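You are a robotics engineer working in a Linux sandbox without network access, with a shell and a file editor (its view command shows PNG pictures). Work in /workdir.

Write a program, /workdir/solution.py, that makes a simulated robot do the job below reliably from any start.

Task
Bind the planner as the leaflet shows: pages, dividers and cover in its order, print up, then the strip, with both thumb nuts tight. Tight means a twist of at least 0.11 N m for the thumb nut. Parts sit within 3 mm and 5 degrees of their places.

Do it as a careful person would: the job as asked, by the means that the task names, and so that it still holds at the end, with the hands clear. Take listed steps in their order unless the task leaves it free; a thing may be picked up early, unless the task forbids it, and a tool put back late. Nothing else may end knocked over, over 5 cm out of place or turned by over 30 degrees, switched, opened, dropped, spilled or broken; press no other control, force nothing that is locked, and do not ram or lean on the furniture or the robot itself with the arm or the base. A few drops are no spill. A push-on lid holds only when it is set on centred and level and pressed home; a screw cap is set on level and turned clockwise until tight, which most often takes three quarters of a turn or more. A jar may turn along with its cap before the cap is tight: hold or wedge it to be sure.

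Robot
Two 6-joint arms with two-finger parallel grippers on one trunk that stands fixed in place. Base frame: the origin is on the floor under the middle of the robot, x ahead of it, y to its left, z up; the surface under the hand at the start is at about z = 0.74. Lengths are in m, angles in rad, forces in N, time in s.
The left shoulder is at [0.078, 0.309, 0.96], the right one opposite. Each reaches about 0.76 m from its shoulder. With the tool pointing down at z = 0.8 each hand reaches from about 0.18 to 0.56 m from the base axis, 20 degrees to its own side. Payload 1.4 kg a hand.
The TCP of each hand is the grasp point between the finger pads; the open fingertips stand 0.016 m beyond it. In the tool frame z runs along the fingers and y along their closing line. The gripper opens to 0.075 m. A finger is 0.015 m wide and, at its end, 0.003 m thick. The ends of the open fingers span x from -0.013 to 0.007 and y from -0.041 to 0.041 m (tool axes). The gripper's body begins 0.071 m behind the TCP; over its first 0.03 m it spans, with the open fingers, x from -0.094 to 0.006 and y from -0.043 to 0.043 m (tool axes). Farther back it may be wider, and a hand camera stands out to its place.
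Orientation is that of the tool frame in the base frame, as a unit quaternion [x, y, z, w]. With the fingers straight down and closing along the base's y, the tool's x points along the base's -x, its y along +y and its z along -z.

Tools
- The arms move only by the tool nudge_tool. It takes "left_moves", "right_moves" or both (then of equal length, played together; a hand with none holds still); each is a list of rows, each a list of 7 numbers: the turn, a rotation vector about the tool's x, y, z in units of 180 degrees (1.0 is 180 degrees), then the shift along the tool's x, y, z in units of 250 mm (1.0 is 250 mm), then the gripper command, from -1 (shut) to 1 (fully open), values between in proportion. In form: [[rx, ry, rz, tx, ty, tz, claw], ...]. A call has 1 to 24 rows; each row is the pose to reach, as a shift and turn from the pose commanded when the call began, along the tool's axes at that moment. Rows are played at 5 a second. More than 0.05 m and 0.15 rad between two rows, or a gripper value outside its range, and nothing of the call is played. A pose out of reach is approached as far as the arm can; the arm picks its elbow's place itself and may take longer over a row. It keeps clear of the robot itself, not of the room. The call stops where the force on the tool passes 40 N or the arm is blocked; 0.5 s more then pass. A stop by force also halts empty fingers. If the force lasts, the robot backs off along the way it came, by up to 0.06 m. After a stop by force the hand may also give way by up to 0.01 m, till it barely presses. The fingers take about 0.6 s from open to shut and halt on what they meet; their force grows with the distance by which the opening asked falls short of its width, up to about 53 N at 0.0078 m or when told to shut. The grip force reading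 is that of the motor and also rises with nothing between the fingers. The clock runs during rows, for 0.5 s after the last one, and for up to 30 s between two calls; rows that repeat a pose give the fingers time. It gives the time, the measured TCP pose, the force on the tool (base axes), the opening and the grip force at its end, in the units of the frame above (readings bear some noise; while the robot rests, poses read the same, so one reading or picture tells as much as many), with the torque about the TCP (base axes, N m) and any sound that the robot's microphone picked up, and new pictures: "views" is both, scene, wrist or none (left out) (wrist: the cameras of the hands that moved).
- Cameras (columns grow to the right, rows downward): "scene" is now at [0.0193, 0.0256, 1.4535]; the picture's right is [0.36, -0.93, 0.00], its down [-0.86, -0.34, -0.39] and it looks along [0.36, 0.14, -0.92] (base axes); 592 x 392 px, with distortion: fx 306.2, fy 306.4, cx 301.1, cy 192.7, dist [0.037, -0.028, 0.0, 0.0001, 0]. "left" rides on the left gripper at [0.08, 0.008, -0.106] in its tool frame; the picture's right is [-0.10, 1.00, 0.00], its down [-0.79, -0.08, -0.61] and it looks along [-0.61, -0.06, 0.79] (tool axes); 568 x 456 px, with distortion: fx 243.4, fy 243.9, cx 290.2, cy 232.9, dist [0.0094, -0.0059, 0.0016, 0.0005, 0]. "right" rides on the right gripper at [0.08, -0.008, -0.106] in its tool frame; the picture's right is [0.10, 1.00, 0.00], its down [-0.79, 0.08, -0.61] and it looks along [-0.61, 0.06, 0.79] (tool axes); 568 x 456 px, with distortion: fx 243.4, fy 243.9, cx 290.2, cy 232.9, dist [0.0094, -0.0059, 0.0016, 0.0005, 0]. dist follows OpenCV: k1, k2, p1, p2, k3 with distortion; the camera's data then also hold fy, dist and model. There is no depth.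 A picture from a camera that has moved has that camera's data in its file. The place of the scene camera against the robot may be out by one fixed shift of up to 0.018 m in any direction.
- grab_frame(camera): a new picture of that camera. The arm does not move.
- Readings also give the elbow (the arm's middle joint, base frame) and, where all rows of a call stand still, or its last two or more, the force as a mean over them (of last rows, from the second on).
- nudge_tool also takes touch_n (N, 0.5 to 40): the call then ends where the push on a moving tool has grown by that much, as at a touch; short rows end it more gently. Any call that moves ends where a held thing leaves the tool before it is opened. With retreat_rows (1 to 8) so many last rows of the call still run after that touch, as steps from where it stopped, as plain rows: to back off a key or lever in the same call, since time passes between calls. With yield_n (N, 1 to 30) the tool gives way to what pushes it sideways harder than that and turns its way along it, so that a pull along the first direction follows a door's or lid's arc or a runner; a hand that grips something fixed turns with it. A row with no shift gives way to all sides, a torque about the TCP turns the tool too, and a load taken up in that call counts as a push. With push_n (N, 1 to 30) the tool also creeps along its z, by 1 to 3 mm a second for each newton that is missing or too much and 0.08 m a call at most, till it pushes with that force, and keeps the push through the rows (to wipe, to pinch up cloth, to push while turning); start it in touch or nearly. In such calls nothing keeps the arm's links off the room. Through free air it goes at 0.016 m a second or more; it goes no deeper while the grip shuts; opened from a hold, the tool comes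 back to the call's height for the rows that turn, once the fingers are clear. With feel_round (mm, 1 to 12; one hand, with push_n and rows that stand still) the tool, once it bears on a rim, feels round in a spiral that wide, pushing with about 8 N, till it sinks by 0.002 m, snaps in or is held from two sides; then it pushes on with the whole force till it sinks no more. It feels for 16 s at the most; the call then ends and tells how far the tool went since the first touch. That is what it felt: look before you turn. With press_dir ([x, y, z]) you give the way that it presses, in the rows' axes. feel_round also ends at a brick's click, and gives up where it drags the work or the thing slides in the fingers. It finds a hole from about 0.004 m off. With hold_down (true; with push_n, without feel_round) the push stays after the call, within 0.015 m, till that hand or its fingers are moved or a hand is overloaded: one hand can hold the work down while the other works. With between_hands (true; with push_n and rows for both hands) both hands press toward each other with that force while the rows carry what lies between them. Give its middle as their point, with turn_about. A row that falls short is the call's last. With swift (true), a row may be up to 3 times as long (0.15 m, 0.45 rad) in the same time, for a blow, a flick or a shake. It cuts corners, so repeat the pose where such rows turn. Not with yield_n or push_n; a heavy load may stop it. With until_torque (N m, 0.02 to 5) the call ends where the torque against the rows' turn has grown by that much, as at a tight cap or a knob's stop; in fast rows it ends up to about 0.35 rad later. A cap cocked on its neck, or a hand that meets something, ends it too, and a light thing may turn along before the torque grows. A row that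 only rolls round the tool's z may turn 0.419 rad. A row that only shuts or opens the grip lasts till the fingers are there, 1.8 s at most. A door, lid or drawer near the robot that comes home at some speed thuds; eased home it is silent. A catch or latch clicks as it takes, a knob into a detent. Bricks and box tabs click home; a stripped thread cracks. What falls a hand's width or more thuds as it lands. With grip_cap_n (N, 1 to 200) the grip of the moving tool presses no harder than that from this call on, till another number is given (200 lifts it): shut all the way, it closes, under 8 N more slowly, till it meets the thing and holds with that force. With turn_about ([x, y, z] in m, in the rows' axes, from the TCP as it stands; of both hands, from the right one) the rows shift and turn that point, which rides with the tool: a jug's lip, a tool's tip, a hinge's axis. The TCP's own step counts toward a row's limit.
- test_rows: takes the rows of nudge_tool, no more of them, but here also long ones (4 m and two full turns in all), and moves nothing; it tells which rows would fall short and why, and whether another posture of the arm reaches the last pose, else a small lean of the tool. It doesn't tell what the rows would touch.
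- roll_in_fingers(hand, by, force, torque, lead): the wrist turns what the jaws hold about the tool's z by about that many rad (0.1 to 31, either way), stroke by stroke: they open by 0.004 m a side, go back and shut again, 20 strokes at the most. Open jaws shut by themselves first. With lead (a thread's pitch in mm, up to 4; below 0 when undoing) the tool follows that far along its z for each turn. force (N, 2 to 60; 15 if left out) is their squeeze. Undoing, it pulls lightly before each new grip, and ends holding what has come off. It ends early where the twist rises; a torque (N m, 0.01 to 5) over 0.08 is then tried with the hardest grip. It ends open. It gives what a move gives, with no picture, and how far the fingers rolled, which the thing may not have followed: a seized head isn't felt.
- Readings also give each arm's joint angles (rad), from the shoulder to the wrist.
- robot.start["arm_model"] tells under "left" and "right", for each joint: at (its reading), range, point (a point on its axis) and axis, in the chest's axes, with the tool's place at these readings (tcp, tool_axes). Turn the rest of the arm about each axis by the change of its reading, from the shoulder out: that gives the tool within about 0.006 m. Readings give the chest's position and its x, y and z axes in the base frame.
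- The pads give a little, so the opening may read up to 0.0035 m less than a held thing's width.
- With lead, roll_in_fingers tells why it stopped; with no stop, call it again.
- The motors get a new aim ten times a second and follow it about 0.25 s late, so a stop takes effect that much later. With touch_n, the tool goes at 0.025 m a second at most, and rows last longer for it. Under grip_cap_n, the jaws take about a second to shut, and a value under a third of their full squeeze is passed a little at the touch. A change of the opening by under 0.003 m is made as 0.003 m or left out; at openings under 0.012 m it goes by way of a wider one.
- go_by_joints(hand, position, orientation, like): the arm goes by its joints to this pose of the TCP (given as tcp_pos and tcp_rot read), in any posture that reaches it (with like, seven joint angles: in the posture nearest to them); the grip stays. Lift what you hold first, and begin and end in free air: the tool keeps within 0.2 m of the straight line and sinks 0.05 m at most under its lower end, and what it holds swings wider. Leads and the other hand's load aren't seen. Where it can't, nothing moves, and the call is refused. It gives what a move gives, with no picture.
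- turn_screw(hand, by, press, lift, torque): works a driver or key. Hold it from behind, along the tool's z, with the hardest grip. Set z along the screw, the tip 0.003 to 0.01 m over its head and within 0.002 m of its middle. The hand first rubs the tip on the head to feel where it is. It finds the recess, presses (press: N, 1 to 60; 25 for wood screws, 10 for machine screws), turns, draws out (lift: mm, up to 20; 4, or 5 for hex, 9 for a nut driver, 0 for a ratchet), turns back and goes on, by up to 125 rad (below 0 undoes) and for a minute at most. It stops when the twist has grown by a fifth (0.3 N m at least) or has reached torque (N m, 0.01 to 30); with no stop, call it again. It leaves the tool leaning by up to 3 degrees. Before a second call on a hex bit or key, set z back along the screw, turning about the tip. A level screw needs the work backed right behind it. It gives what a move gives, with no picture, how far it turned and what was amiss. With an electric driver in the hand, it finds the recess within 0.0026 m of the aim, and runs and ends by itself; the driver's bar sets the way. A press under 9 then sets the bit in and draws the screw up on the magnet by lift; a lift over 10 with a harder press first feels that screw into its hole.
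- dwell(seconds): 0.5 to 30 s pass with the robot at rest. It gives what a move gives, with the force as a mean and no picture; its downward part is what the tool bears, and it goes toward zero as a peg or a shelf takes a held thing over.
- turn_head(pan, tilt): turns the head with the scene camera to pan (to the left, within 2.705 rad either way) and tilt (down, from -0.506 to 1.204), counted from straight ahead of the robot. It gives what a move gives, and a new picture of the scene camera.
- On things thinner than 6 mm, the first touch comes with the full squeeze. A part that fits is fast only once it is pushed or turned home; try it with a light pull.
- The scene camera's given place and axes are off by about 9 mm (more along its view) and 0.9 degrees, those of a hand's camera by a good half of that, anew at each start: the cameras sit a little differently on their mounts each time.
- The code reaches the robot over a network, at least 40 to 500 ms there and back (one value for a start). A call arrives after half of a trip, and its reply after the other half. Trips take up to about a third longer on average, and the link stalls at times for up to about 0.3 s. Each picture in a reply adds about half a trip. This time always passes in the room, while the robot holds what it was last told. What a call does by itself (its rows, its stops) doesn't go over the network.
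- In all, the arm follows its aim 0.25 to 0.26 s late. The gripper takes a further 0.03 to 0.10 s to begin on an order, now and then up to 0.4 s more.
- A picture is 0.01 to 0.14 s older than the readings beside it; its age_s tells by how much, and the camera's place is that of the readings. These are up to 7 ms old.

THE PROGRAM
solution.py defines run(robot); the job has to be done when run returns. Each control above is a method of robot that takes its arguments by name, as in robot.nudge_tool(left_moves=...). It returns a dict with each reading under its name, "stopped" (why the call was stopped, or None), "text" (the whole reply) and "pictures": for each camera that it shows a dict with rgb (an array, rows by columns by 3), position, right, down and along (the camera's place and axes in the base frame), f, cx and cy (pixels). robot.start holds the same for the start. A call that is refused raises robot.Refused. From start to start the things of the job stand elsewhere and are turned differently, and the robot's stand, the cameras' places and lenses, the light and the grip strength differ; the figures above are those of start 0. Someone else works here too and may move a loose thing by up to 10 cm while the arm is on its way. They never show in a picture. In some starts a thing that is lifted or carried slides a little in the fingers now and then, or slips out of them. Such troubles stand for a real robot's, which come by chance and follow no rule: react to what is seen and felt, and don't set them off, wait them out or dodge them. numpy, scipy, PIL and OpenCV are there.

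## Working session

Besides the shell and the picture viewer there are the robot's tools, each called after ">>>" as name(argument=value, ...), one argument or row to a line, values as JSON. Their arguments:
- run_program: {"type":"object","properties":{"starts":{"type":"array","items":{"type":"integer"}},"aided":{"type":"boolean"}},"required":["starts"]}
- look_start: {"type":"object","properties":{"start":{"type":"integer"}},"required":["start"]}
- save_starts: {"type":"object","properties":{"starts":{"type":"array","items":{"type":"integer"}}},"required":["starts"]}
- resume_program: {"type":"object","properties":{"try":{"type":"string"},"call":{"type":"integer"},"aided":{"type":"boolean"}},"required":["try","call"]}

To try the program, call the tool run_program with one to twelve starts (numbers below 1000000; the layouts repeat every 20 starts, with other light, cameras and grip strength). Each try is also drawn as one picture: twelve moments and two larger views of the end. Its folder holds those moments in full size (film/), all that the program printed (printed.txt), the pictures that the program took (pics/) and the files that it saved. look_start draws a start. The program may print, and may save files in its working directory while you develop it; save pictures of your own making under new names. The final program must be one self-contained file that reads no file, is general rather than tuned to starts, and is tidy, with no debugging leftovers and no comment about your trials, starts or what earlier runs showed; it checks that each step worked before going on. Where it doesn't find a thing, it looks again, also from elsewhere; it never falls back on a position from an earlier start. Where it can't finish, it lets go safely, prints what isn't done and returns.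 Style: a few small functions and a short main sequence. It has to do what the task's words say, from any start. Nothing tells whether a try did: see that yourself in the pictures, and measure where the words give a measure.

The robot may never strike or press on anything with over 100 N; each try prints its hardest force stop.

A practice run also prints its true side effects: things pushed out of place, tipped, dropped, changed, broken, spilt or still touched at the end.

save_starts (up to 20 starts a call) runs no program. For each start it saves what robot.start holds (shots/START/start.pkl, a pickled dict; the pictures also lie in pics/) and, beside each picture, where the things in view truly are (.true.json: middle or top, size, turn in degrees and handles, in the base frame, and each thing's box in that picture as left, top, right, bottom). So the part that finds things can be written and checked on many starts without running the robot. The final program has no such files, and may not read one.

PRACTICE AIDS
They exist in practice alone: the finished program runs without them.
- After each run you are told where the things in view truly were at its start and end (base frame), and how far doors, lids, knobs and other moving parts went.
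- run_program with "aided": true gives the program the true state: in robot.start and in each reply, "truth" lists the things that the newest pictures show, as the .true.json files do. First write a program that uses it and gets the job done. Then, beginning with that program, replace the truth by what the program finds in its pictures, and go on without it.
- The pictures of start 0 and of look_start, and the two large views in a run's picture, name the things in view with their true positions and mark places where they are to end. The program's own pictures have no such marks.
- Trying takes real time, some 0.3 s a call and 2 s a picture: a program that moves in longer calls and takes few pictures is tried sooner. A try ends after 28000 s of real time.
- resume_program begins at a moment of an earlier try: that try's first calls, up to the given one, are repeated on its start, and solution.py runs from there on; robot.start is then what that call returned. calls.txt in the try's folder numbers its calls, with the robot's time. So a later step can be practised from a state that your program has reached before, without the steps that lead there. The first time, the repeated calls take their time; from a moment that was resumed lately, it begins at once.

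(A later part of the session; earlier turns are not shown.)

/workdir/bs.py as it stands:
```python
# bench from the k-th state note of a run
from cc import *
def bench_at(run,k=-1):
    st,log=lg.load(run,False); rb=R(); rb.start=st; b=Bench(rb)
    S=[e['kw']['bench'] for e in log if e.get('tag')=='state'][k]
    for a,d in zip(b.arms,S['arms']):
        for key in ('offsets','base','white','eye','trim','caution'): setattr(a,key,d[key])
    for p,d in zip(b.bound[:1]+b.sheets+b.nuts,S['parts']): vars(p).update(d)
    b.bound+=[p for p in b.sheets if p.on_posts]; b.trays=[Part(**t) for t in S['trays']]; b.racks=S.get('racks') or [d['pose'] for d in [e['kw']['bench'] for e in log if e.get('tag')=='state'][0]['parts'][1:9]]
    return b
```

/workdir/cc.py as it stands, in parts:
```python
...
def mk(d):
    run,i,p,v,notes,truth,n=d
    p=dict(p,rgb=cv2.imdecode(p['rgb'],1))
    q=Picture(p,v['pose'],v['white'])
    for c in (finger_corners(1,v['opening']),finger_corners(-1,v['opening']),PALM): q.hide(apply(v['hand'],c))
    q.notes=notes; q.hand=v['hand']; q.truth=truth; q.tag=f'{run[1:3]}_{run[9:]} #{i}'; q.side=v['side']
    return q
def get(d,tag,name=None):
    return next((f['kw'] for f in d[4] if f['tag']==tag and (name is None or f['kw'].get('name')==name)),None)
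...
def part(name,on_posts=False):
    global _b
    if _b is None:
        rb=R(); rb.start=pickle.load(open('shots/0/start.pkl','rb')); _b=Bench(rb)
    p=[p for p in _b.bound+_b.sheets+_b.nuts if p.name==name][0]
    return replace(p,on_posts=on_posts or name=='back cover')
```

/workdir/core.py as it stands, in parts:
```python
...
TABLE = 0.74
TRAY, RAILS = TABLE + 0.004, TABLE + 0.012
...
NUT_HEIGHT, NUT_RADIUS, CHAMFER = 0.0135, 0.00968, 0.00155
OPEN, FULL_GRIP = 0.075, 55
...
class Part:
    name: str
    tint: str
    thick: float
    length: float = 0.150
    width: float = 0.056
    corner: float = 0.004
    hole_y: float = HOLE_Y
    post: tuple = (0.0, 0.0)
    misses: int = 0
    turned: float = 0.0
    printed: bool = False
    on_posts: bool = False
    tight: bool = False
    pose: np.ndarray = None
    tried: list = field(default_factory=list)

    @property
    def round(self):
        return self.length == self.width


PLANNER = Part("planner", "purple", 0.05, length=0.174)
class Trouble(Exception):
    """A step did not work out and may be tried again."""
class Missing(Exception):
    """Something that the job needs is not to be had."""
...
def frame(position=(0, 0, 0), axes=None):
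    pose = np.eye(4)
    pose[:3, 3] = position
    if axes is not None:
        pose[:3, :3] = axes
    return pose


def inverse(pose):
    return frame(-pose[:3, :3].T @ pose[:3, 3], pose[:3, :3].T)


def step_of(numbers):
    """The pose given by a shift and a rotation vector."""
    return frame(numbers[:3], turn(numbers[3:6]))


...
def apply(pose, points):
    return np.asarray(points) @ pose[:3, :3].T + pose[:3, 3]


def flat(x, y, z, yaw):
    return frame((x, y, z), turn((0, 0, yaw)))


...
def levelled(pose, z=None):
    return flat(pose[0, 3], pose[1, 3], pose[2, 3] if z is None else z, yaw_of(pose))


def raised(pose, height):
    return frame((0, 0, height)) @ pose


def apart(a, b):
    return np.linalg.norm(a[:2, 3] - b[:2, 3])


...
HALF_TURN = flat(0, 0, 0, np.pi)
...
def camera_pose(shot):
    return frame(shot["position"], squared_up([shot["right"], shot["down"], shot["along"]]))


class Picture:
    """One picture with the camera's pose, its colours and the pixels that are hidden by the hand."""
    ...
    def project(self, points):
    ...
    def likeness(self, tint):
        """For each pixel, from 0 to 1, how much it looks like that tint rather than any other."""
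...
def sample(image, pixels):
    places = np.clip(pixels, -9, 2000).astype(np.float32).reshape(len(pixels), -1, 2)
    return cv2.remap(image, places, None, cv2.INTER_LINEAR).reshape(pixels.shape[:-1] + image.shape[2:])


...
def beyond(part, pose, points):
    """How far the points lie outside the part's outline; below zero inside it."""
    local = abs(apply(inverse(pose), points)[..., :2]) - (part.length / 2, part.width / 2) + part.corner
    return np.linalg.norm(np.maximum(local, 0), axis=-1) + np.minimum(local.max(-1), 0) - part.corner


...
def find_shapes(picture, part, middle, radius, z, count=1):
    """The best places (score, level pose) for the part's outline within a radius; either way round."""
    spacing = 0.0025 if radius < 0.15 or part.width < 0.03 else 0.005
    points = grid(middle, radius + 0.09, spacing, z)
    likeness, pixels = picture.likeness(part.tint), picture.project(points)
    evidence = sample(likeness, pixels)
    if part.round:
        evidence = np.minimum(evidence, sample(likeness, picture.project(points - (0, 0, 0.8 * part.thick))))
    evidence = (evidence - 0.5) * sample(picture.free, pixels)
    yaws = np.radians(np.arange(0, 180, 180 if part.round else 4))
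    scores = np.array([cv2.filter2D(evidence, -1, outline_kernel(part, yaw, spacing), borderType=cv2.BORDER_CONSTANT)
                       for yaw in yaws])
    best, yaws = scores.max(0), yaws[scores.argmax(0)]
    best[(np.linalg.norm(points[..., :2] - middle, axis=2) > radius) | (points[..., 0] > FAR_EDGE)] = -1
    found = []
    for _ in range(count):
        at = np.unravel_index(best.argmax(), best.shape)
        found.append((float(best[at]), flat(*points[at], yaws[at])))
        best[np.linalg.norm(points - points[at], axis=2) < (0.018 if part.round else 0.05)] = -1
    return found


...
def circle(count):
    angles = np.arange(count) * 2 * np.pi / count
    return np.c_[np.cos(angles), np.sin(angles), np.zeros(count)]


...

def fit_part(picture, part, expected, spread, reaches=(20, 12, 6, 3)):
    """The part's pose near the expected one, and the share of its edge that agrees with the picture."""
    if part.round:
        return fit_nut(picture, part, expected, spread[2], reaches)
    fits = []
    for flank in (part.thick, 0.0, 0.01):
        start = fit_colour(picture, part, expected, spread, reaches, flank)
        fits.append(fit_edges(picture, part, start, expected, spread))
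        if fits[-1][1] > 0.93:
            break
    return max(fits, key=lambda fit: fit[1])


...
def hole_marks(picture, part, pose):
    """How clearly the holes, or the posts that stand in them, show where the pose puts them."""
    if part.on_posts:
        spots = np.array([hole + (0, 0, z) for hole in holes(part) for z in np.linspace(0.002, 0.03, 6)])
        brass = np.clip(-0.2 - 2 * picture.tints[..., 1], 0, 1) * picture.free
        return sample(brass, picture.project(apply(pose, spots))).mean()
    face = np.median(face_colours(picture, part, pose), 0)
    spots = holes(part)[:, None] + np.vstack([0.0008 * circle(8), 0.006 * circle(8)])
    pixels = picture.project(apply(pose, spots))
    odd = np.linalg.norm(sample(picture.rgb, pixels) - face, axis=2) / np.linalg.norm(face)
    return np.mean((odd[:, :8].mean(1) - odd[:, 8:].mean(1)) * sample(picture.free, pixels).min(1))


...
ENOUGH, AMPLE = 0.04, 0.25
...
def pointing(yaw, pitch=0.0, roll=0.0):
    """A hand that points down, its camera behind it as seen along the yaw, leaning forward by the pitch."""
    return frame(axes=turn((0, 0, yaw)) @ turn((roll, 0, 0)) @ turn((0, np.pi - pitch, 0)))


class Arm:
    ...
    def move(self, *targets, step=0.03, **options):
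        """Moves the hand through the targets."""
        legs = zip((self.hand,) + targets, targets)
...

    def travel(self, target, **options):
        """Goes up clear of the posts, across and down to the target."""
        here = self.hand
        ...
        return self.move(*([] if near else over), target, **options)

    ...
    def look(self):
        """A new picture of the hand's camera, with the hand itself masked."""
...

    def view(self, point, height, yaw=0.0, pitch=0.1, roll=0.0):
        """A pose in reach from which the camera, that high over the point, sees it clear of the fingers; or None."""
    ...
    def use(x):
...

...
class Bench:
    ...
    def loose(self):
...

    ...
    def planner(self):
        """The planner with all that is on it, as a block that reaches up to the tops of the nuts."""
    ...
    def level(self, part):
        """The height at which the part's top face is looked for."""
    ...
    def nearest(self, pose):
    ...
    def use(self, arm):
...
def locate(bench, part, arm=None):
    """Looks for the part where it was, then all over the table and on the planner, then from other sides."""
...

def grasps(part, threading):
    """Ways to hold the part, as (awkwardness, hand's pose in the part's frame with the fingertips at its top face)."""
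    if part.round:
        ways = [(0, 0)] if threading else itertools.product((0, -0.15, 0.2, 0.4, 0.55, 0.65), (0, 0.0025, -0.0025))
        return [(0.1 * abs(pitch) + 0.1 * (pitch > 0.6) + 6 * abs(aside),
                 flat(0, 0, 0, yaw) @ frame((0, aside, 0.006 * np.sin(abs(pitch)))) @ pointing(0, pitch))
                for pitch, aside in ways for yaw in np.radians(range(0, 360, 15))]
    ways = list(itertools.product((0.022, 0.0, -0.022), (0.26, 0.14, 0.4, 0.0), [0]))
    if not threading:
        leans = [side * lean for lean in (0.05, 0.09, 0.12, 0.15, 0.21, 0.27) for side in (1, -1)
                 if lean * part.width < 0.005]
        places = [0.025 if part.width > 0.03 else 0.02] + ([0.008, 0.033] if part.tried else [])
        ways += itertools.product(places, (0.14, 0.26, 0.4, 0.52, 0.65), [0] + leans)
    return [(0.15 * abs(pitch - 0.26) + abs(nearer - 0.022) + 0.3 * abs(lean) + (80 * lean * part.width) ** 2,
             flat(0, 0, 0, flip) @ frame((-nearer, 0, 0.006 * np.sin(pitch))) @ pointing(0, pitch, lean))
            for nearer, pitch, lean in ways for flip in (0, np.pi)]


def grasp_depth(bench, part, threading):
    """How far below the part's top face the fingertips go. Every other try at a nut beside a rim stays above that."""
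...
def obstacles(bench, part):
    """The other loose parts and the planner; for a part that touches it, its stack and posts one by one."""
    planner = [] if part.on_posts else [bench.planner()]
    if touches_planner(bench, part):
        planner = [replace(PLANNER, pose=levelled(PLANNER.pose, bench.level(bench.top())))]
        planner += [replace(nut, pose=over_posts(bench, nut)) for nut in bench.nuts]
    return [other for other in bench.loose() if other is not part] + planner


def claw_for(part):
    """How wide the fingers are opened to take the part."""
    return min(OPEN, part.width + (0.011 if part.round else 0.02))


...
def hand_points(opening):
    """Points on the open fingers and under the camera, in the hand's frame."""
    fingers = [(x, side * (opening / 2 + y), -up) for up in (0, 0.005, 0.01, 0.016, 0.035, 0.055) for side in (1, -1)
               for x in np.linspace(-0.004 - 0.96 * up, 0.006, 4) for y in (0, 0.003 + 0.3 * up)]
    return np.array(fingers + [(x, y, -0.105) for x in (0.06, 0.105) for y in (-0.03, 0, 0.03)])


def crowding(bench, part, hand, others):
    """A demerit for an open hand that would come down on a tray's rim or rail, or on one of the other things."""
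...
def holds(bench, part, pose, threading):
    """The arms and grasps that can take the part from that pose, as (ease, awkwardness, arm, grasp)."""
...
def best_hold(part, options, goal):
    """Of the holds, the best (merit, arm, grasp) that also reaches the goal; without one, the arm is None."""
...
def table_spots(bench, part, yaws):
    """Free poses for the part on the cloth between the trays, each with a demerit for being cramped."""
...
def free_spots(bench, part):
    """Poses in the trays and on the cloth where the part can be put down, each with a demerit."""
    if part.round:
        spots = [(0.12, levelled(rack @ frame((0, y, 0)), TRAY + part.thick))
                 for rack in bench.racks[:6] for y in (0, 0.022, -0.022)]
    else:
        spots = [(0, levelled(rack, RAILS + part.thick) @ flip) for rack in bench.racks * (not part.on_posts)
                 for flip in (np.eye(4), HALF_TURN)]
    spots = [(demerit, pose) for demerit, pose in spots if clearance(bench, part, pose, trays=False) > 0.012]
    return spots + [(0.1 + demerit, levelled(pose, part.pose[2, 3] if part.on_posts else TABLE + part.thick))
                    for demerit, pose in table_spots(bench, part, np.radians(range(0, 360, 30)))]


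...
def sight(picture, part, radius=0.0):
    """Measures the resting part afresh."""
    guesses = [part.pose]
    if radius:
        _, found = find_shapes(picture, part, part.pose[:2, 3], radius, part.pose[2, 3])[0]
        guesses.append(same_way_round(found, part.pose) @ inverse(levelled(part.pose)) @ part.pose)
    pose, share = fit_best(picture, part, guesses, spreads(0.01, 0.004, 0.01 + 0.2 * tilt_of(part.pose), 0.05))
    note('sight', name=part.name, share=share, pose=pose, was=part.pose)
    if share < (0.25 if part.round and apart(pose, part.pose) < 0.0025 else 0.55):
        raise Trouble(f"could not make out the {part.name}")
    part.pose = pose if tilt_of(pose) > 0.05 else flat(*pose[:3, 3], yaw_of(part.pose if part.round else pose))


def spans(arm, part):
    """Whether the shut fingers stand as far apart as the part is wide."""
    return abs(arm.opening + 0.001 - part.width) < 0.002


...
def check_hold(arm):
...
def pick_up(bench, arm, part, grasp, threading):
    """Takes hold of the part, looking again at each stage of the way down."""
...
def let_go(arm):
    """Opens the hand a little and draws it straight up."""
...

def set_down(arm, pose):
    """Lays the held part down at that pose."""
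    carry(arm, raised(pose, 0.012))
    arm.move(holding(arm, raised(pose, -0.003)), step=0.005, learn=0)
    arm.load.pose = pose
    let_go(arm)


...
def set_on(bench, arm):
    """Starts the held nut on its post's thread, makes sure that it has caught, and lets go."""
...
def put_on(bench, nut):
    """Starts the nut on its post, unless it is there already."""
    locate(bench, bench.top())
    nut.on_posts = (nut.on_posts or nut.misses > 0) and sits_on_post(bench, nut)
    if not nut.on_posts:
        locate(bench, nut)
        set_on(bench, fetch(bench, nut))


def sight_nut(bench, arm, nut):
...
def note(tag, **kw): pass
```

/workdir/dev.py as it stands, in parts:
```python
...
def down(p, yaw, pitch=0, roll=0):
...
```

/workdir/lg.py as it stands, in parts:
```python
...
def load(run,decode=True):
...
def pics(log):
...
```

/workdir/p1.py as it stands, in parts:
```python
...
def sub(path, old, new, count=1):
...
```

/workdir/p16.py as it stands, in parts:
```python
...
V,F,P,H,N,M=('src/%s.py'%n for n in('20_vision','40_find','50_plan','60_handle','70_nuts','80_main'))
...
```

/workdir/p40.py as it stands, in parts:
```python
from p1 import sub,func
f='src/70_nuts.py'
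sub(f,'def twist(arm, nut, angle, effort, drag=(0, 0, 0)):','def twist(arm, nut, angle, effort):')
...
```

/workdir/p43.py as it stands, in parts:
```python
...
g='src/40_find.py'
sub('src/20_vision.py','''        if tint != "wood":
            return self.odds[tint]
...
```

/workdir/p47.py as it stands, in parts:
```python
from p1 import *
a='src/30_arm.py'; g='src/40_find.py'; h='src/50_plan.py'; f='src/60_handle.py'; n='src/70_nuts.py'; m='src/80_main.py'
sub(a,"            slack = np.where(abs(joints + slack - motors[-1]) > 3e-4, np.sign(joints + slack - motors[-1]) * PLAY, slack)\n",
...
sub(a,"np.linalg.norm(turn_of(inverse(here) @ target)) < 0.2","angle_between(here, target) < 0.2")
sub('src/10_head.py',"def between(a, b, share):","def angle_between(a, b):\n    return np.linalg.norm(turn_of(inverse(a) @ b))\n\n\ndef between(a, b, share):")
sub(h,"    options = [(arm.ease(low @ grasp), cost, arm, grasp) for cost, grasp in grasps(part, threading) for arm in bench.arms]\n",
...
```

```bash
cd /workdir && cat t73.py | head -30; cat build.py; cat dev.py 2>/dev/null | head -70; cat > t82.py <<'EOF'
import lg,cv2,numpy as np
from core import *
st,log=lg.load('046_start73',False); P=lg.pics(log)
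ims=[]
for i in (181,186,187,188,193,198,203,208,214,221,231,236,237,238,244,245,253,254):
    p=P[i][2]; rgb=p['rgb'] if isinstance(p,dict) else p
    pic=Picture(p,camera_pose(p),None) if isinstance(p,dict) else None
    c=pic.project(np.array([[.412,.224,.75] if i<184 else [.513,.179,.75]]))[0].astype(int)
    pad=cv2.copyMakeBorder(rgb,80,80,80,80,0)
    im=cv2.resize(pad[c[1]+35:c[1]+125,c[0]+35:c[0]+125],(270,270),interpolation=cv2.INTER_CUBIC)[:,:,::-1].copy()
    cv2.putText(im,str(i),(3,14),0,.5,(0,0,255),1); ims.append(im)
cv2.imwrite('v/b.png',np.vstack([np.hstack(ims[k:k+6]) for k in (0,6,12)]))
EOF
rm -f v/b.png; python3 t82.py
```

```text
# orthographic views of trays in the part's frame, from the hand pictures
from bs import *
def look(run,idx):
    st,log=lg.load(run,False); i=-1
    for k,e in enumerate(log):
        if e['call']!='note':
            for c,p in (e['r'].get('pictures') or {}).items():
                i+=1
                if i==idx:
                    notes=list(itertools.takewhile(lambda f:f['call']=='note',log[k+1:]))
                    return mk((run,i,p,e['view'],notes,None,0))
if __name__=='__main__':
    ims=[]
    for run,idx,name in (('040_start44',132,'strip'),('040_start54',66,'yellow divider')):
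        p=look(run,idx); pose=p.notes[0]['kw']['found'][0]
        for z in (-part(name).thick,):
            pts=apply(pose,grid((0,0),0.14,0.0004,z)); im=sample(p.rgb,p.project(pts)).astype(np.uint8)[...,::-1].copy()
            for k in range(-14,15): 
                cv2.line(im,(350+25*k,345),(350+25*k,355),(255,255,255) if k%5 else (0,0,255)); cv2.line(im,(345,350+25*k),(355,350+25*k),(255,255,255) if k%5 else (0,0,255))
            ims.append(im)
    cv2.imwrite('v/b.png',np.hstack(ims))
import glob,sys,re
src=''.join(open(f).read() for f in sorted(glob.glob('/workdir/src/*.py')))
open('/workdir/core.py','w').write(src+'\n\ndef note(tag, **kw): pass\n')
if len(sys.argv)>1:
    if sys.argv[1]=='final': open('/workdir/solution.py','w').write(re.sub(r'(?m)^ *note\(.*\n','',src))
    else: open('/workdir/solution.py','w').write(src+'\n\n'+open('/workdir/devwrap.py').read()+'\n\n'+''.join(open(f).read() for f in sys.argv[1:] if f!='dev')+'\n\nrun = logged(run)\n')
import pickle, numpy as np
from kin import *
np.set_printoptions(precision=4, suppress=True, linewidth=160)
class Arm:
    def __init__(s, robot, h, log):
        s.robot, s.h, s.r, s.log = robot, h, robot.start, log
        s.C = Chain(robot.start['arm_model'][h], np.array(robot.start['chest position']))
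        s.cmd = tcp(s.r, h); s.g = 1
    def play(s, Ts, tag=None, views='none', **kw):
        rows = []
        for T in Ts:
            D = inv(s.cmd)@T
            rows.append([float(v) for v in np.r_[logr(D[:3, :3])/np.pi, D[:3, 3]/0.25, s.g]])
        s.r = s.robot.nudge_tool(**{s.h+'_moves': rows}, views=views, **kw)
        s.cmd = Ts[-1]
        s.log.append(dict(h=s.h, tag=tag, cmd=s.cmd, r=s.r))
        if s.r['stopped']: print('STOP', tag, s.r['stopped'])
        return s.r
    def go(s, T, tag=None, hold=0, step=0.03, **kw):
        d = T[:3, 3]-s.cmd[:3, 3]; w = logr(T[:3, :3]@s.cmd[:3, :3].T)
        n = int(max(1, np.ceil(np.linalg.norm(d)/step), np.ceil(np.linalg.norm(w)/0.13)))
        Ts = [frame(s.cmd[:3, 3]+d*k/n, rotv(w*k/n)@s.cmd[:3, :3]) for k in range(1, n+1)]+[T]*hold
        while len(Ts) > 24:
            s.play(Ts[:24]); Ts = Ts[24:]
        return s.play(Ts, tag, **kw)
def down(p, yaw, pitch=0, roll=0):
    return frame(p, rz(yaw)@rotv([roll, 0, 0])@rotv([0, -pitch, 0])@DOWN)
Traceback (most recent call last):
  File "/workdir/t82.py", line 10, in <module>
    im=cv2.resize(pad[c[1]+35:c[1]+125,c[0]+35:c[0]+125],(270,270),interpolation=cv2.INTER_CUBIC)[:,:,::-1].copy()
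       ~~~~~~~~~~^^^^^^^^^^^^^^^^^^^^^^^^^^^^^^^^^^^^^^^^^^^^^^^^^^^^^^^^^^^^^^^^^^^^^^^^^^^^^^^^
cv2.error: OpenCV(4.12.0) /io/opencv/modules/imgproc/src/resize.cpp:4208: error: (-215:Assertion failed) !ssize.empty() in function 'resize'
```

View /workdir/v/b.png

```text
The path /workdir/v/b.png does not exist. Please provide a valid path.
```

```bash
cd /workdir && cat cc.py | head -50; cat devwrap.py; ls *.py | tr '\n' ' '; cat > t82.py <<'EOF'
from bs import *
def shots(run):
    st,log=lg.load(run,False); i=-1; out={}
    for k,e in enumerate(log):
        if e['call']!='note':
            for c,p in (e['r'].get('pictures') or {}).items():
                i+=1
                out[i]=(run,i,p,e.get('view'),list(itertools.takewhile(lambda f:f['call']=='note',log[k+1:])),None,0)
    return out
def crop(p,pt,label,h=40,draw=None):
    c=p.project(np.array([pt]))[0].astype(int); k=270/(2*h)
    pad=cv2.copyMakeBorder(p.rgb.astype(np.uint8),200,200,200,200,0)
    im=cv2.resize(pad[c[1]+200-h:c[1]+200+h,c[0]+200-h:c[0]+200+h],(270,270),interpolation=cv2.INTER_CUBIC)[:,:,::-1].copy()
    if draw is not None:
        for q in (p.project(draw)-c+h+.5)*k: cv2.circle(im,tuple(int(v) for v in q),1,(255,0,0),-1)
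    cv2.putText(im,label,(3,14),0,.45,(0,0,255),1); return im
def sheet(ims,n=6):
    ims=ims+[ims[0]*0]*(-len(ims)%n); cv2.imwrite('v/b.png',np.vstack([np.hstack(ims[k:k+n]) for k in range(0,len(ims),n)]))
if __name__=='__main__':
    S=shots('046_start73')
    sheet([crop(mk(S[i]),[.412,.224,.75] if i<184 else [.513,.179,.75],str(i)) for i in (181,186,187,188,193,198,203,208,214,221,231,236,237,238,244,245,253,254)])
EOF
rm -f v/b.png; python3 t82.py
```

```text
from rp import *
import pickle,glob,sys
def runs(pat='*'):
    for f in sorted(glob.glob(f'cache/{pat}.pkl')): yield pickle.load(open(f,'rb'))
def mk(d):
    run,i,p,v,notes,truth,n=d
    p=dict(p,rgb=cv2.imdecode(p['rgb'],1))
    q=Picture(p,v['pose'],v['white'])
    for c in (finger_corners(1,v['opening']),finger_corners(-1,v['opening']),PALM): q.hide(apply(v['hand'],c))
    q.notes=notes; q.hand=v['hand']; q.truth=truth; q.tag=f'{run[1:3]}_{run[9:]} #{i}'; q.side=v['side']
    return q
def get(d,tag,name=None):
    return next((f['kw'] for f in d[4] if f['tag']==tag and (name is None or f['kw'].get('name')==name)),None)
NUT=Part("thumb nut", "brass", NUT_HEIGHT, 0.02, 0.02, NUT_RADIUS, 0.0)
STRIP=Part("strip", "wood", 0.005, width=0.018, hole_y=0.0,on_posts=True)
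_b=None
def part(name,on_posts=False):
    global _b
    if _b is None:
        rb=R(); rb.start=pickle.load(open('shots/0/start.pkl','rb')); _b=Bench(rb)
    p=[p for p in _b.bound+_b.sheets+_b.nuts if p.name==name][0]
    return replace(p,on_posts=on_posts or name=='back cover')
import sys as _sys, pickle as _pickle, traceback as _tb, time as _time
np.set_printoptions(precision=4, suppress=True, linewidth=170)
LOG = []
def _strip(r):
    r = dict(r)
    if r.get('pictures'):
        r['pictures'] = {c: dict(p, rgb=cv2.imencode('.png', p['rgb'])[1]) for c, p in r['pictures'].items()}
    return r
def _state(b):
    return dict(arms=[dict({k: v for k, v in vars(a).items() if k not in ('robot', 'chain', 'reply', 'load')}, held=None if a.load is None else (b.bound[:1] + b.sheets + b.nuts).index(a.load)) for a in b.arms],
                parts=[vars(p) for p in b.bound[:1] + b.sheets + b.nuts], trays=[vars(t) for t in b.trays], racks=b.racks, rails=[vars(t) for t in b.rails])
def note(tag, **kw):
    if 'bench' in kw: kw['bench'] = _state(kw['bench'])
    LOG.append(dict(call='note', tag=tag, kw=_pickle.loads(_pickle.dumps(kw)), r={}))
def restore(robot, st):
    st0 = dict(robot.start); pics = {}
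    for side in ('left', 'right'):
        r = robot.grab_frame(camera=side); pics[side] = r['pictures'][side]
    st0['pictures'] = pics
    if 'arm_model' not in st0: print('no arm_model', list(st0))
    robot.start = st0
    b = Bench(robot)
    for a, d in zip(b.arms, st['arms']):
        for k in ('offsets', 'base', 'white', 'eye', 'trim'): setattr(a, k, d.get(k, getattr(a, k)))
        a.claw = min(OPEN, a.opening)
        if d.get('held') is not None: a.load, a.grasp, a.claw = (b.bound[:1] + b.sheets + b.nuts)[d['held']], d['grasp'], 0.0
    for p, d in zip(b.bound[:1] + b.sheets + b.nuts, st['parts']): vars(p).update(d)
    b.bound += [p for p in b.sheets if p.on_posts]
    b.trays = [Part(**t) for t in st['trays']]; b.racks = st['racks']; b.rails = [Part(**t) for t in st.get('rails', [])]
    return b
class _Proxy:
    def __init__(s, robot):
        s._r = robot; s.start = robot.start; s.Refused = robot.Refused; s.truth = {}
        s._see(robot.start)
    def _see(s, r):
        for t in r.get('truth') or []:
            s.truth[t['name']] = t
    def __getattr__(s, name):
        f = getattr(s._r, name)
        def call(**kw):
            try:
                r = f(**kw)
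            except s.Refused as e:
                LOG.append(dict(call=name, kw=kw, r={}, refused=str(e))); raise
            s._see(r)
            LOG.append(dict(call=name, kw=kw, r=_strip(r)))
            return r
        return call
def logged(main):
    def run(robot):
        t0 = _time.process_time()
        try:
            main(_Proxy(robot))
        except Exception:
            _e = _sys.exc_info(); print(" > ".join(f"{f.name}:{f.lineno}" for f in _tb.extract_tb(_e[2])[1:]), repr(_e[1]))
        print('calls', sum(e['call'] != 'note' for e in LOG), 'cpu %.0f' % (_time.process_time() - t0))
        if type(robot).__name__ != 'Replay':
            _pickle.dump((_strip(robot.start), LOG), open('log.pkl', 'wb'))
    return run
def true_pose(t):
    return flat(t['centre'][0], t['centre'][1], t['foot_top_z'][1], np.radians(t['yaw']))
_look = Arm.look
def _noted_look(self):
    p = _look(self)
    LOG[-1]['view'] = dict(pose=p.pose, white=self.white, hand=self.hand, opening=self.opening, side=self.side)
    return p
Arm.look = _noted_look
def tell(robot, tag, arm=None):
    r = robot.grab_frame(camera=arm.side if arm else 'scene')
    print(tag, ' | '.join('%s %s %s yaw %d tilt %d' % (t['name'][-5:], t['centre'][:2], t['foot_top_z'], t['yaw'], t['tilt']) for t in r['truth']
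                     if ('nut' in t['name'] and t['centre'][2] > 0.77) or 'strip' in t['name']),
          *([np.round(arm.reply[arm.side + '_wrist_force'], 1), np.round(arm.reply[arm.side + '_torque'], 2), 'z %.1f' % (arm.hand[2, 3] * 1e3), 'j6 %.2f' % arm.joints[5]] if arm else []))
def say(tag, r):
    print(tag, r['stopped'], '|', ' '.join(l for l in r['text'].split('\n') if not l.startswith(('left_', 'right_', 'chest', 'head')))[:420])
an1.py an2.py an3.py an4.py an4b.py an5.py an6.py bs.py build.py cache.py cc.py core.py core_before_tidy.py core_old.py dev.py devwrap.py dry.py ds.py e1.py e10.py e11.py e12.py e13.py e14.py e15.py e16.py e2.py e3.py e4.py e5.py e6.py e6b.py e7.py e8.py e9.py e_state.py kin.py lg.py lint.py np_.py nv.py p1.py p10.py p11.py p12.py p13.py p14.py p15.py p16.py p2.py p3.py p4.py p40.py p41.py p42.py p43.py p44.py p45.py p46.py p47.py p5.py p6.py p7.py p8.py p9.py pv.py rp.py solution.py st.py t1.py t10.py t11.py t12.py t13.py t14.py t15.py t16.py t17.py t18.py t19.py t2.py t20.py t21.py t22.py t23.py t24.py t25.py t26.py t27.py t28.py t29.py t3.py t30.py t31.py t32.py t33.py t34.py t35.py t36.py t37.py t38.py t39.py t4.py t40.py t41.py t42.py t43.py t44.py t45.py t46.py t47.py t48.py t49.py t5.py t50.py t51.py t52.py t53.py t54.py t55.py t56.py t57.py t58.py t59.py t6.py t60.py t61.py t62.py t63.py t64.py t65.py t66.py t67.py t68.py t69.py t7.py t70.py t71.py t72.py t73.py t74.py t75.py t76.py t77.py t78.py t79.py t8.py t80.py t81.py t82.py t83.py t84.py t85.py t86.py t87.py t9.py tr.py view.py vis.py 
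```

View /workdir/v/b.png

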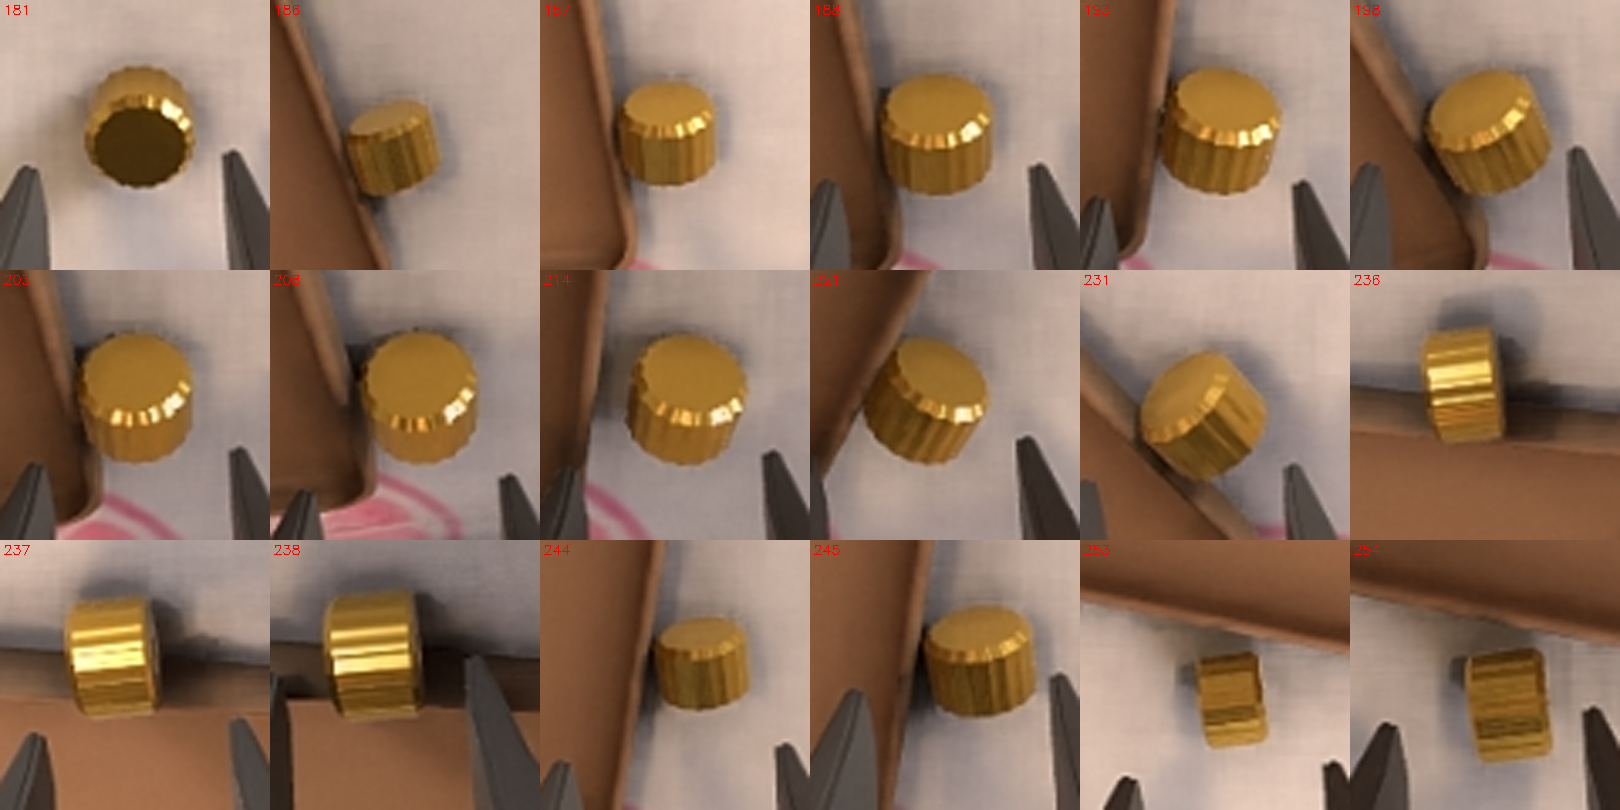

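```bash
cd /workdir && cp -r src src_046 && cat > p50.py <<'EOF'
from p1 import sub,func
f='src/10_head.py'
sub(f,'''    post: tuple = (0.0, 0.0)
''','''    post: tuple = (0.0, 0.0)
    toppled: str = ""
''')

f='src/20_vision.py'
sub(f,'''def fit_part(picture, part, expected, spread, reaches=(20, 12, 6, 3)):
    """The part's pose near the expected one, and the share of its edge that agrees with the picture."""
''','''def body_of(nut, pose):
    """The frame in the middle of a toppled nut, with z toward its closed end. On its side, that end is toward x."""
    if nut.toppled == "on its side":
        return pose @ step_of((0, 0, -NUT_RADIUS, 0, np.pi / 2, 0))
    return pose @ step_of((0, 0, NUT_HEIGHT / 2 - nut.thick, 0, np.pi, 0))


def brass_patch(picture, point):
    """The convex outline of the patch of brass that is nearest to the point in the picture, or None."""
    mask = cv2.morphologyEx(np.uint8(picture.likeness("brass") * picture.free > 0.7), cv2.MORPH_OPEN, np.ones((3, 3)))
    contours, _ = cv2.findContours(mask, cv2.RETR_EXTERNAL, cv2.CHAIN_APPROX_SIMPLE)
    hulls = [cv2.convexHull(np.float32(contour)) for contour in contours if cv2.contourArea(contour) > 100]
    return max(hulls, key=lambda hull: cv2.pointPolygonTest(hull, tuple(picture.project(point)), True), default=None)


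def centred(outline):
    """The outline about its middle and scaled to an area of one, with that middle and its former area."""
    moments = cv2.moments(outline)
    middle = np.array([moments["m10"], moments["m01"]]) / moments["m00"]
    return np.float32((outline - middle) / np.sqrt(moments["m00"])), middle, moments["m00"]


def fit_toppled(picture, nut, expected, patch):
    """Shifts the toppled nut, at its height, onto the patch. Gives its pose and how alike their shapes are."""
    if patch is None:
        return expected, 0.0
    (seen, middle, area), body = centred(patch), body_of(nut, expected)
    ray, camera = picture.pose[:3, :3] @ np.r_[(middle - picture.middle) / picture.focal, 1], picture.pose[:3, 3]
    way = frame(camera + ray * (body[2, 3] - camera[2]) / ray[2] - body[:3, 3])
    points = np.vstack([(NUT_RADIUS - inset) * circle(24) + (0, 0, end * (NUT_HEIGHT / 2 - 0.001 + inset))
                        for end in (1, -1) for inset in (0, 0.001)])
    model, _, due = centred(cv2.convexHull(np.float32(picture.project(apply(way @ body, points)))))
    if not 0.5 < area / due < 1.5 or np.linalg.norm(way[:3, 3]) > 0.035:
        return expected, 0.0
    return way @ expected, cv2.intersectConvexConvex(seen, model)[0]


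def wrong_end(picture, body):
    """Above zero if the picture shows the nut's bore where the pose has its plain end, or the other way round."""
    sight_line = apply(inverse(body), picture.pose[:3, 3])
    slant = sight_line[2] / np.linalg.norm(sight_line)
    face = np.vstack([r * circle(12) for r in (0.001, 0.003, 0.005)]) + (0, 0, np.sign(slant) * NUT_HEIGHT / 2)
    unevenness = np.log(sample(picture.rgb, picture.project(apply(body, face))).sum(1) + 30).std()
    note('end', slant=slant, unevenness=unevenness)
    return np.sign(slant) * max(0, abs(slant) - 0.3) * np.clip(unevenness - 0.09, -0.06, 0.06)


def fit_part(picture, part, expected, spread, reaches=(20, 12, 6, 3)):
    """The part's pose near the expected one, and the share of its edge that agrees with the picture."""
    if part.toppled:
        return fit_toppled(picture, part, expected, brass_patch(picture, body_of(part, expected)[:3, 3]))
''')

f='src/50_plan.py'
sub(f,'''fingertips at its top face)."""
    if part.round:
''','''fingertips at its top face)."""
    if part.toppled:
        ways = itertools.product(np.radians(range(0, 360, 90)), (0, 0.2, -0.2), (0.1, -0.15, 0.35, 0.55))
        return [(0.1 * abs(pitch) + 0.3 * abs(skew), nut_grasp(yaw + skew, pitch)) for yaw, skew, pitch in ways]
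    if part.round:
''')
sub(f,'''def grasps(part, threading):''','''def nut_grasp(yaw, pitch):
    """A grasp whose fingers reach a little past the middle of a toppled nut, however they lean."""
    return frame((0, 0, 0.005)) @ pointing(yaw, pitch) @ frame((0, 0, 0.005))


def grasps(part, threading):''')
sub(f,'''    if part.on_posts:
        return bench.level(part) - TABLE + 0.003
''','''    if part.on_posts:
        return bench.level(part) - TABLE + 0.003
    if part.toppled:
        return NUT_RADIUS + 0.005
''')
sub(f,'''    return [other for other in bench.loose() if other is not part] + planner
''','''    return [other for other in bench.loose() if (other.name, other.post) != (part.name, part.post)] + planner
''')
sub(f,'(0.011 if part.round else 0.02)','(0.011 if part.tint == "brass" else 0.02)')
sub(f,'''    """Points on the open fingers and under the camera, in the hand's frame."""''','''    """Points on the open fingers, under the camera and under the palm, in the hand's frame."""''')
sub(f,'''    return np.array(fingers + [(x, y, -0.105) for x in (0.06, 0.105) for y in (-0.03, 0, 0.03)])''',
'''    body = [(x, y, z) for x, z in ((0.06, -0.105), (0.105, -0.105), (-0.094, -0.082)) for y in (-0.03, 0, 0.03)]
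    return np.array(fingers + body)''')
sub(f,'''    if part.round:
        spots = [(0.12, levelled(rack @ frame((0, y, 0)), TRAY + part.thick))
                 for rack in bench.racks[:6] for y in (0, 0.022, -0.022)]
''','''    yaws = [0] if part.round else np.radians(range(0, 360, 30))
    if part.tint == "brass":
        spots = [(0.12, levelled(rack @ flat(0, y, 0, yaw), TRAY + part.thick))
                 for rack in bench.racks[:6] for y in (0, 0.022, -0.022) for yaw in yaws]
''')
sub(f,'table_spots(bench, part, np.radians(range(0, 360, 30)))]','table_spots(bench, part, yaws)]')

f='src/60_handle.py'
sub(f,'''    """Whether the shut fingers stand as far apart as the part is wide."""
    return abs(arm.opening + 0.001 - part.width) < 0.002''','''    """Whether the shut fingers stand as far apart as the part is wide, or long."""
    return any(abs(arm.opening + 0.001 - size) < 0.002 for size in (part.width, part.length))''')
sub(f,'''    guesses = [part.pose]
    if radius:''','''    guesses = [part.pose]
    if radius and not part.toppled:''')

open('src/65_topple.py','w').write('''

# ---------------------------------------------------------------- a toppled nut

TIPPINGS = [(0, -0.55, 0.62), (np.pi, 0.62, -0.55)]


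def ground_under(bench, pose):
    """The height of what a small thing at that place rests on."""
    if beyond(PLANNER, bench.planner().pose, pose[:3, 3]) < -0.003:
        return bench.level(bench.top())
    return TRAY if any(beyond(tray, tray.pose, pose[:3, 3]) < 0 for tray in bench.trays) else TABLE


def how_it_lies(bench, nut):
    """Looks at the nut from three sides. Gives None if it stands upright, else a part that stands for it as it lies."""
    def fits(way):
        return [fit_toppled(picture, way, way.pose, patch) for picture, patch in views]

    arm, views = bench.use(bench.nearest(nut.pose)), []
    arm.claw = OPEN
    for hand in (arm.view(nut.pose[:3, 3], 0.14, yaw, 0.4) for yaw in (1.2, 0.0, -1.2)):
        if hand is not None and arm.travel(hand):
            picture = arm.look()
            views.append((picture, brass_patch(picture, nut.pose[:3, 3])))
    top = levelled(nut.pose, ground_under(bench, nut.pose) + 2 * NUT_RADIUS)
    ways = [replace(nut, toppled=how, pose=top @ flat(0, 0, 0, yaw), thick=2 * NUT_RADIUS, length=NUT_HEIGHT, corner=0.002)
            for how, yaws in (("upside down", [0]), ("on its side", np.radians(range(0, 180, 5)))) for yaw in yaws]
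    way = max(ways, key=lambda way: sum(alike + 0.005 * (way is ways[0]) for _, alike in fits(way)))
    seen = [(picture, pose) for (picture, _), (pose, alike) in zip(views, fits(way)) if alike > 0.85]
    wrong = sum(wrong_end(picture, body_of(way, pose)) for picture, pose in seen)
    note('lies', name=way.toppled, pose=way.pose, alike=[str(round(a, 3)) for _, a in fits(way)], wrong=wrong)
    if not seen or way is ways[0] and wrong > 0:
        return None
    way.pose = np.mean([pose for _, pose in seen], 0) @ (HALF_TURN if wrong > 0 else np.eye(4))
    return way


def best_tipping(bench, nut, pose):
    """The best (merit, arm, grasp, hand's pose at the end) to tip the nut over at that pose, its x end upward."""
    low, best = raised(pose, -grasp_depth(bench, nut, False)), (-np.inf, None, None, None)
    for arm, (yaw, before, after) in itertools.product(bench.arms, TIPPINGS):
        hands = [low @ nut_grasp(yaw, pitch) for pitch in (before, after)]
        ease = min(map(arm.ease, hands))
        if ease > max(ENOUGH, best[0]):
            others = obstacles(bench, nut) + [rail for rail in bench.rails if apart(rail.pose, pose) < 0.075]
            merit = ease - sum(crowding(bench, nut, hand, others) for hand in hands)
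            best = max(best, (merit, arm, nut_grasp(yaw, before), raised(hands[1], 0.002)), key=lambda way: way[0])
    return best


def tip_over(bench, nut):
    """Takes the toppled nut with the hand leaning one way, and lets it go with the hand leaning the other."""
    _, arm, grasp, end = best_tipping(bench, nut, nut.pose)
    pick_up(bench, arm, nut, grasp, False)
    arm.travel(raised(end, 0.012))
    check_hold(arm)
    arm.move(end, step=0.005, learn=0)
    let_go(arm)


def move_to_room(bench, nut):
    """Moves the toppled nut to a place where there is room to tip it over. Gives that place."""
    options = holds(bench, nut, nut.pose, False)
    spots = [(best_tipping(bench, nut, pose)[0] - demerit, pose) for demerit, pose in free_spots(bench, nut)]
    ways = [(merit, best_hold(nut, options, pose), pose) for merit, pose in spots if merit > -np.inf]
    _, (_, arm, grasp), pose = max(ways, key=lambda way: way[0] + way[1][0], default=(0, (0, None, None), None))
    if arm is None:
        raise Missing("a toppled thumb nut is out of reach")
    note('room', pose=pose, side=arm.side)
    pick_up(bench, arm, nut, grasp, False)
    set_down(arm, pose)
    return pose


def stand_up(bench, nut):
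    """Makes sure that the loose nut stands with its bore down."""
    for _ in range(7):
        lying = how_it_lies(bench, nut)
        if lying is None:
            return
        if lying.toppled == "upside down":
            lying.pose = max((lying.pose @ flat(0, 0, 0, yaw) for yaw in np.radians(range(0, 360, 30))),
                             key=lambda pose: best_tipping(bench, lying, pose)[0])
        note('tipping', merit=best_tipping(bench, lying, lying.pose)[0])
        if best_tipping(bench, lying, lying.pose)[0] > 0.02:
            tip_over(bench, lying)
        else:
            move_to_room(bench, lying)
        nut.pose = lying.pose
        locate(bench, nut)
    raise Trouble("could not stand the thumb nut up")
''')
sub('src/65_topple.py','''to tip it over. Gives that place."""''','''to tip it over."""''')
sub('src/65_topple.py','''    set_down(arm, pose)
    return pose
''','''    set_down(arm, pose)
''')
sub('src/70_nuts.py','''        locate(bench, nut)
        set_on(''','''        locate(bench, nut)
        if nut.tried:
            stand_up(bench, nut)
        set_on(''')
EOF
python3 p50.py && python3 build.py && python3 lint.py; cat > u1.py <<'EOF'
from t82 import *
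import core
def best(p,pt,ground=TABLE):
    top=flat(pt[0],pt[1],ground+2*NUT_RADIUS,0); patch=brass_patch(p,np.array(pt))
    ways=[replace(NUT,toppled=how,pose=top@flat(0,0,0,yaw),thick=2*NUT_RADIUS,length=NUT_HEIGHT,corner=.002) for how,yaws in (("upside down",[0]),("on its side",np.radians(range(0,180,5)))) for yaw in yaws]
    F=[fit_toppled(p,w,w.pose,patch) for w in ways]; k=1+int(np.argmax([f[1] for f in F[1:]]))
    return ways,F,k,patch
if __name__=='__main__':
    S=shots('046_start73'); ims=[]; E=[]
    core.note=lambda tag,**kw:E.append(kw)
    for i in (173,174,177,181,183,186,187,188,189,193,198,203,208,214,221,231,236,237,238,244,245,253,254,255):
        p=mk(S[i]); pt=[.412,.224,.75] if 176<i<184 else [.513,.179,.75] if i>184 else [.505,.185,.75]
        ways,F,k,patch=best(p,pt); j=k if i>184 else 0
        b=body_of(ways[j],F[j][0]); wrong_end(p,b)
        print(i,'up %.3f side %.3f yaw %d'%(F[0][1],F[k][1],5*(k-1)),'worst %.3f'%min(f[1] for f in F[1:]),(F[j][0][:2,3]*1e3).round(),'slant %.2f unev %.3f'%(E[-1]['slant'],E[-1]['unevenness']))
        ims.append(crop(p,b[:3,3],str(i),draw=apply(b,np.vstack([NUT_RADIUS*circle(24)+(0,0,e*.0057) for e in(1,-1)]))))
    sheet(ims)
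EOF
rm -f v/b.png; python3 u1.py
```

```text
undefined []
1555 123 ways = [replace(nut, toppled=how, pose=top @ flat(0, 0, 0, yaw), thick
1816 lines
173 up 0.939 side 0.959 yaw 150 worst 0.844 [508. 185.] slant -0.94 unev 0.013
174 up 0.963 side 0.960 yaw 80 worst 0.870 [506. 186.] slant -0.91 unev 0.022
177 up 0.940 side 0.953 yaw 140 worst 0.844 [415. 223.] slant -0.94 unev 0.010
181 up 0.922 side 0.950 yaw 140 worst 0.836 [415. 224.] slant -0.86 unev 0.031
183 up 0.936 side 0.931 yaw 45 worst 0.869 [413. 224.] slant -0.81 unev 0.030
186 up 0.812 side 0.871 yaw 170 worst 0.714 [515. 174.] slant 0.33 unev 0.086
187 up 0.957 side 0.972 yaw 0 worst 0.871 [513. 176.] slant -0.53 unev 0.020
188 up 0.957 side 0.965 yaw 0 worst 0.885 [512. 176.] slant -0.64 unev 0.028
189 up 0.966 side 0.974 yaw 175 worst 0.896 [512. 176.] slant 0.70 unev 0.026
193 up 0.957 side 0.990 yaw 0 worst 0.885 [511. 178.] slant -0.62 unev 0.029
198 up 0.954 side 0.970 yaw 0 worst 0.886 [512. 179.] slant -0.61 unev 0.032
203 up 0.938 side 0.953 yaw 175 worst 0.898 [510. 178.] slant 0.76 unev 0.028
208 up 0.919 side 0.937 yaw 10 worst 0.873 [509. 181.] slant -0.81 unev 0.028
214 up 0.955 side 0.977 yaw 0 worst 0.893 [510. 180.] slant -0.76 unev 0.021
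221 up 0.945 side 0.979 yaw 0 worst 0.868 [514. 174.] slant -0.59 unev 0.033
231 up 0.900 side 0.928 yaw 115 worst 0.829 [515. 175.] slant 0.56 unev 0.121
236 up 0.000 side 0.000 yaw 0 worst 0.000 [513. 179.] slant 0.05 unev 0.191
237 up 0.000 side 0.000 yaw 0 worst 0.000 [513. 179.] slant 0.08 unev 0.205
238 up 0.000 side 0.000 yaw 0 worst 0.000 [513. 179.] slant 0.05 unev 0.160
244 up 0.817 side 0.858 yaw 0 worst 0.723 [512. 183.] slant -0.43 unev 0.118
245 up 0.844 side 0.878 yaw 15 worst 0.754 [513. 184.] slant -0.47 unev 0.145
253 up 0.886 side 0.957 yaw 175 worst 0.818 [511. 184.] slant 0.04 unev 0.097
254 up 0.907 side 0.974 yaw 0 worst 0.853 [510. 184.] slant -0.06 unev 0.057
255 up 0.908 side 0.973 yaw 0 worst 0.856 [510. 185.] slant -0.07 unev 0.150
```

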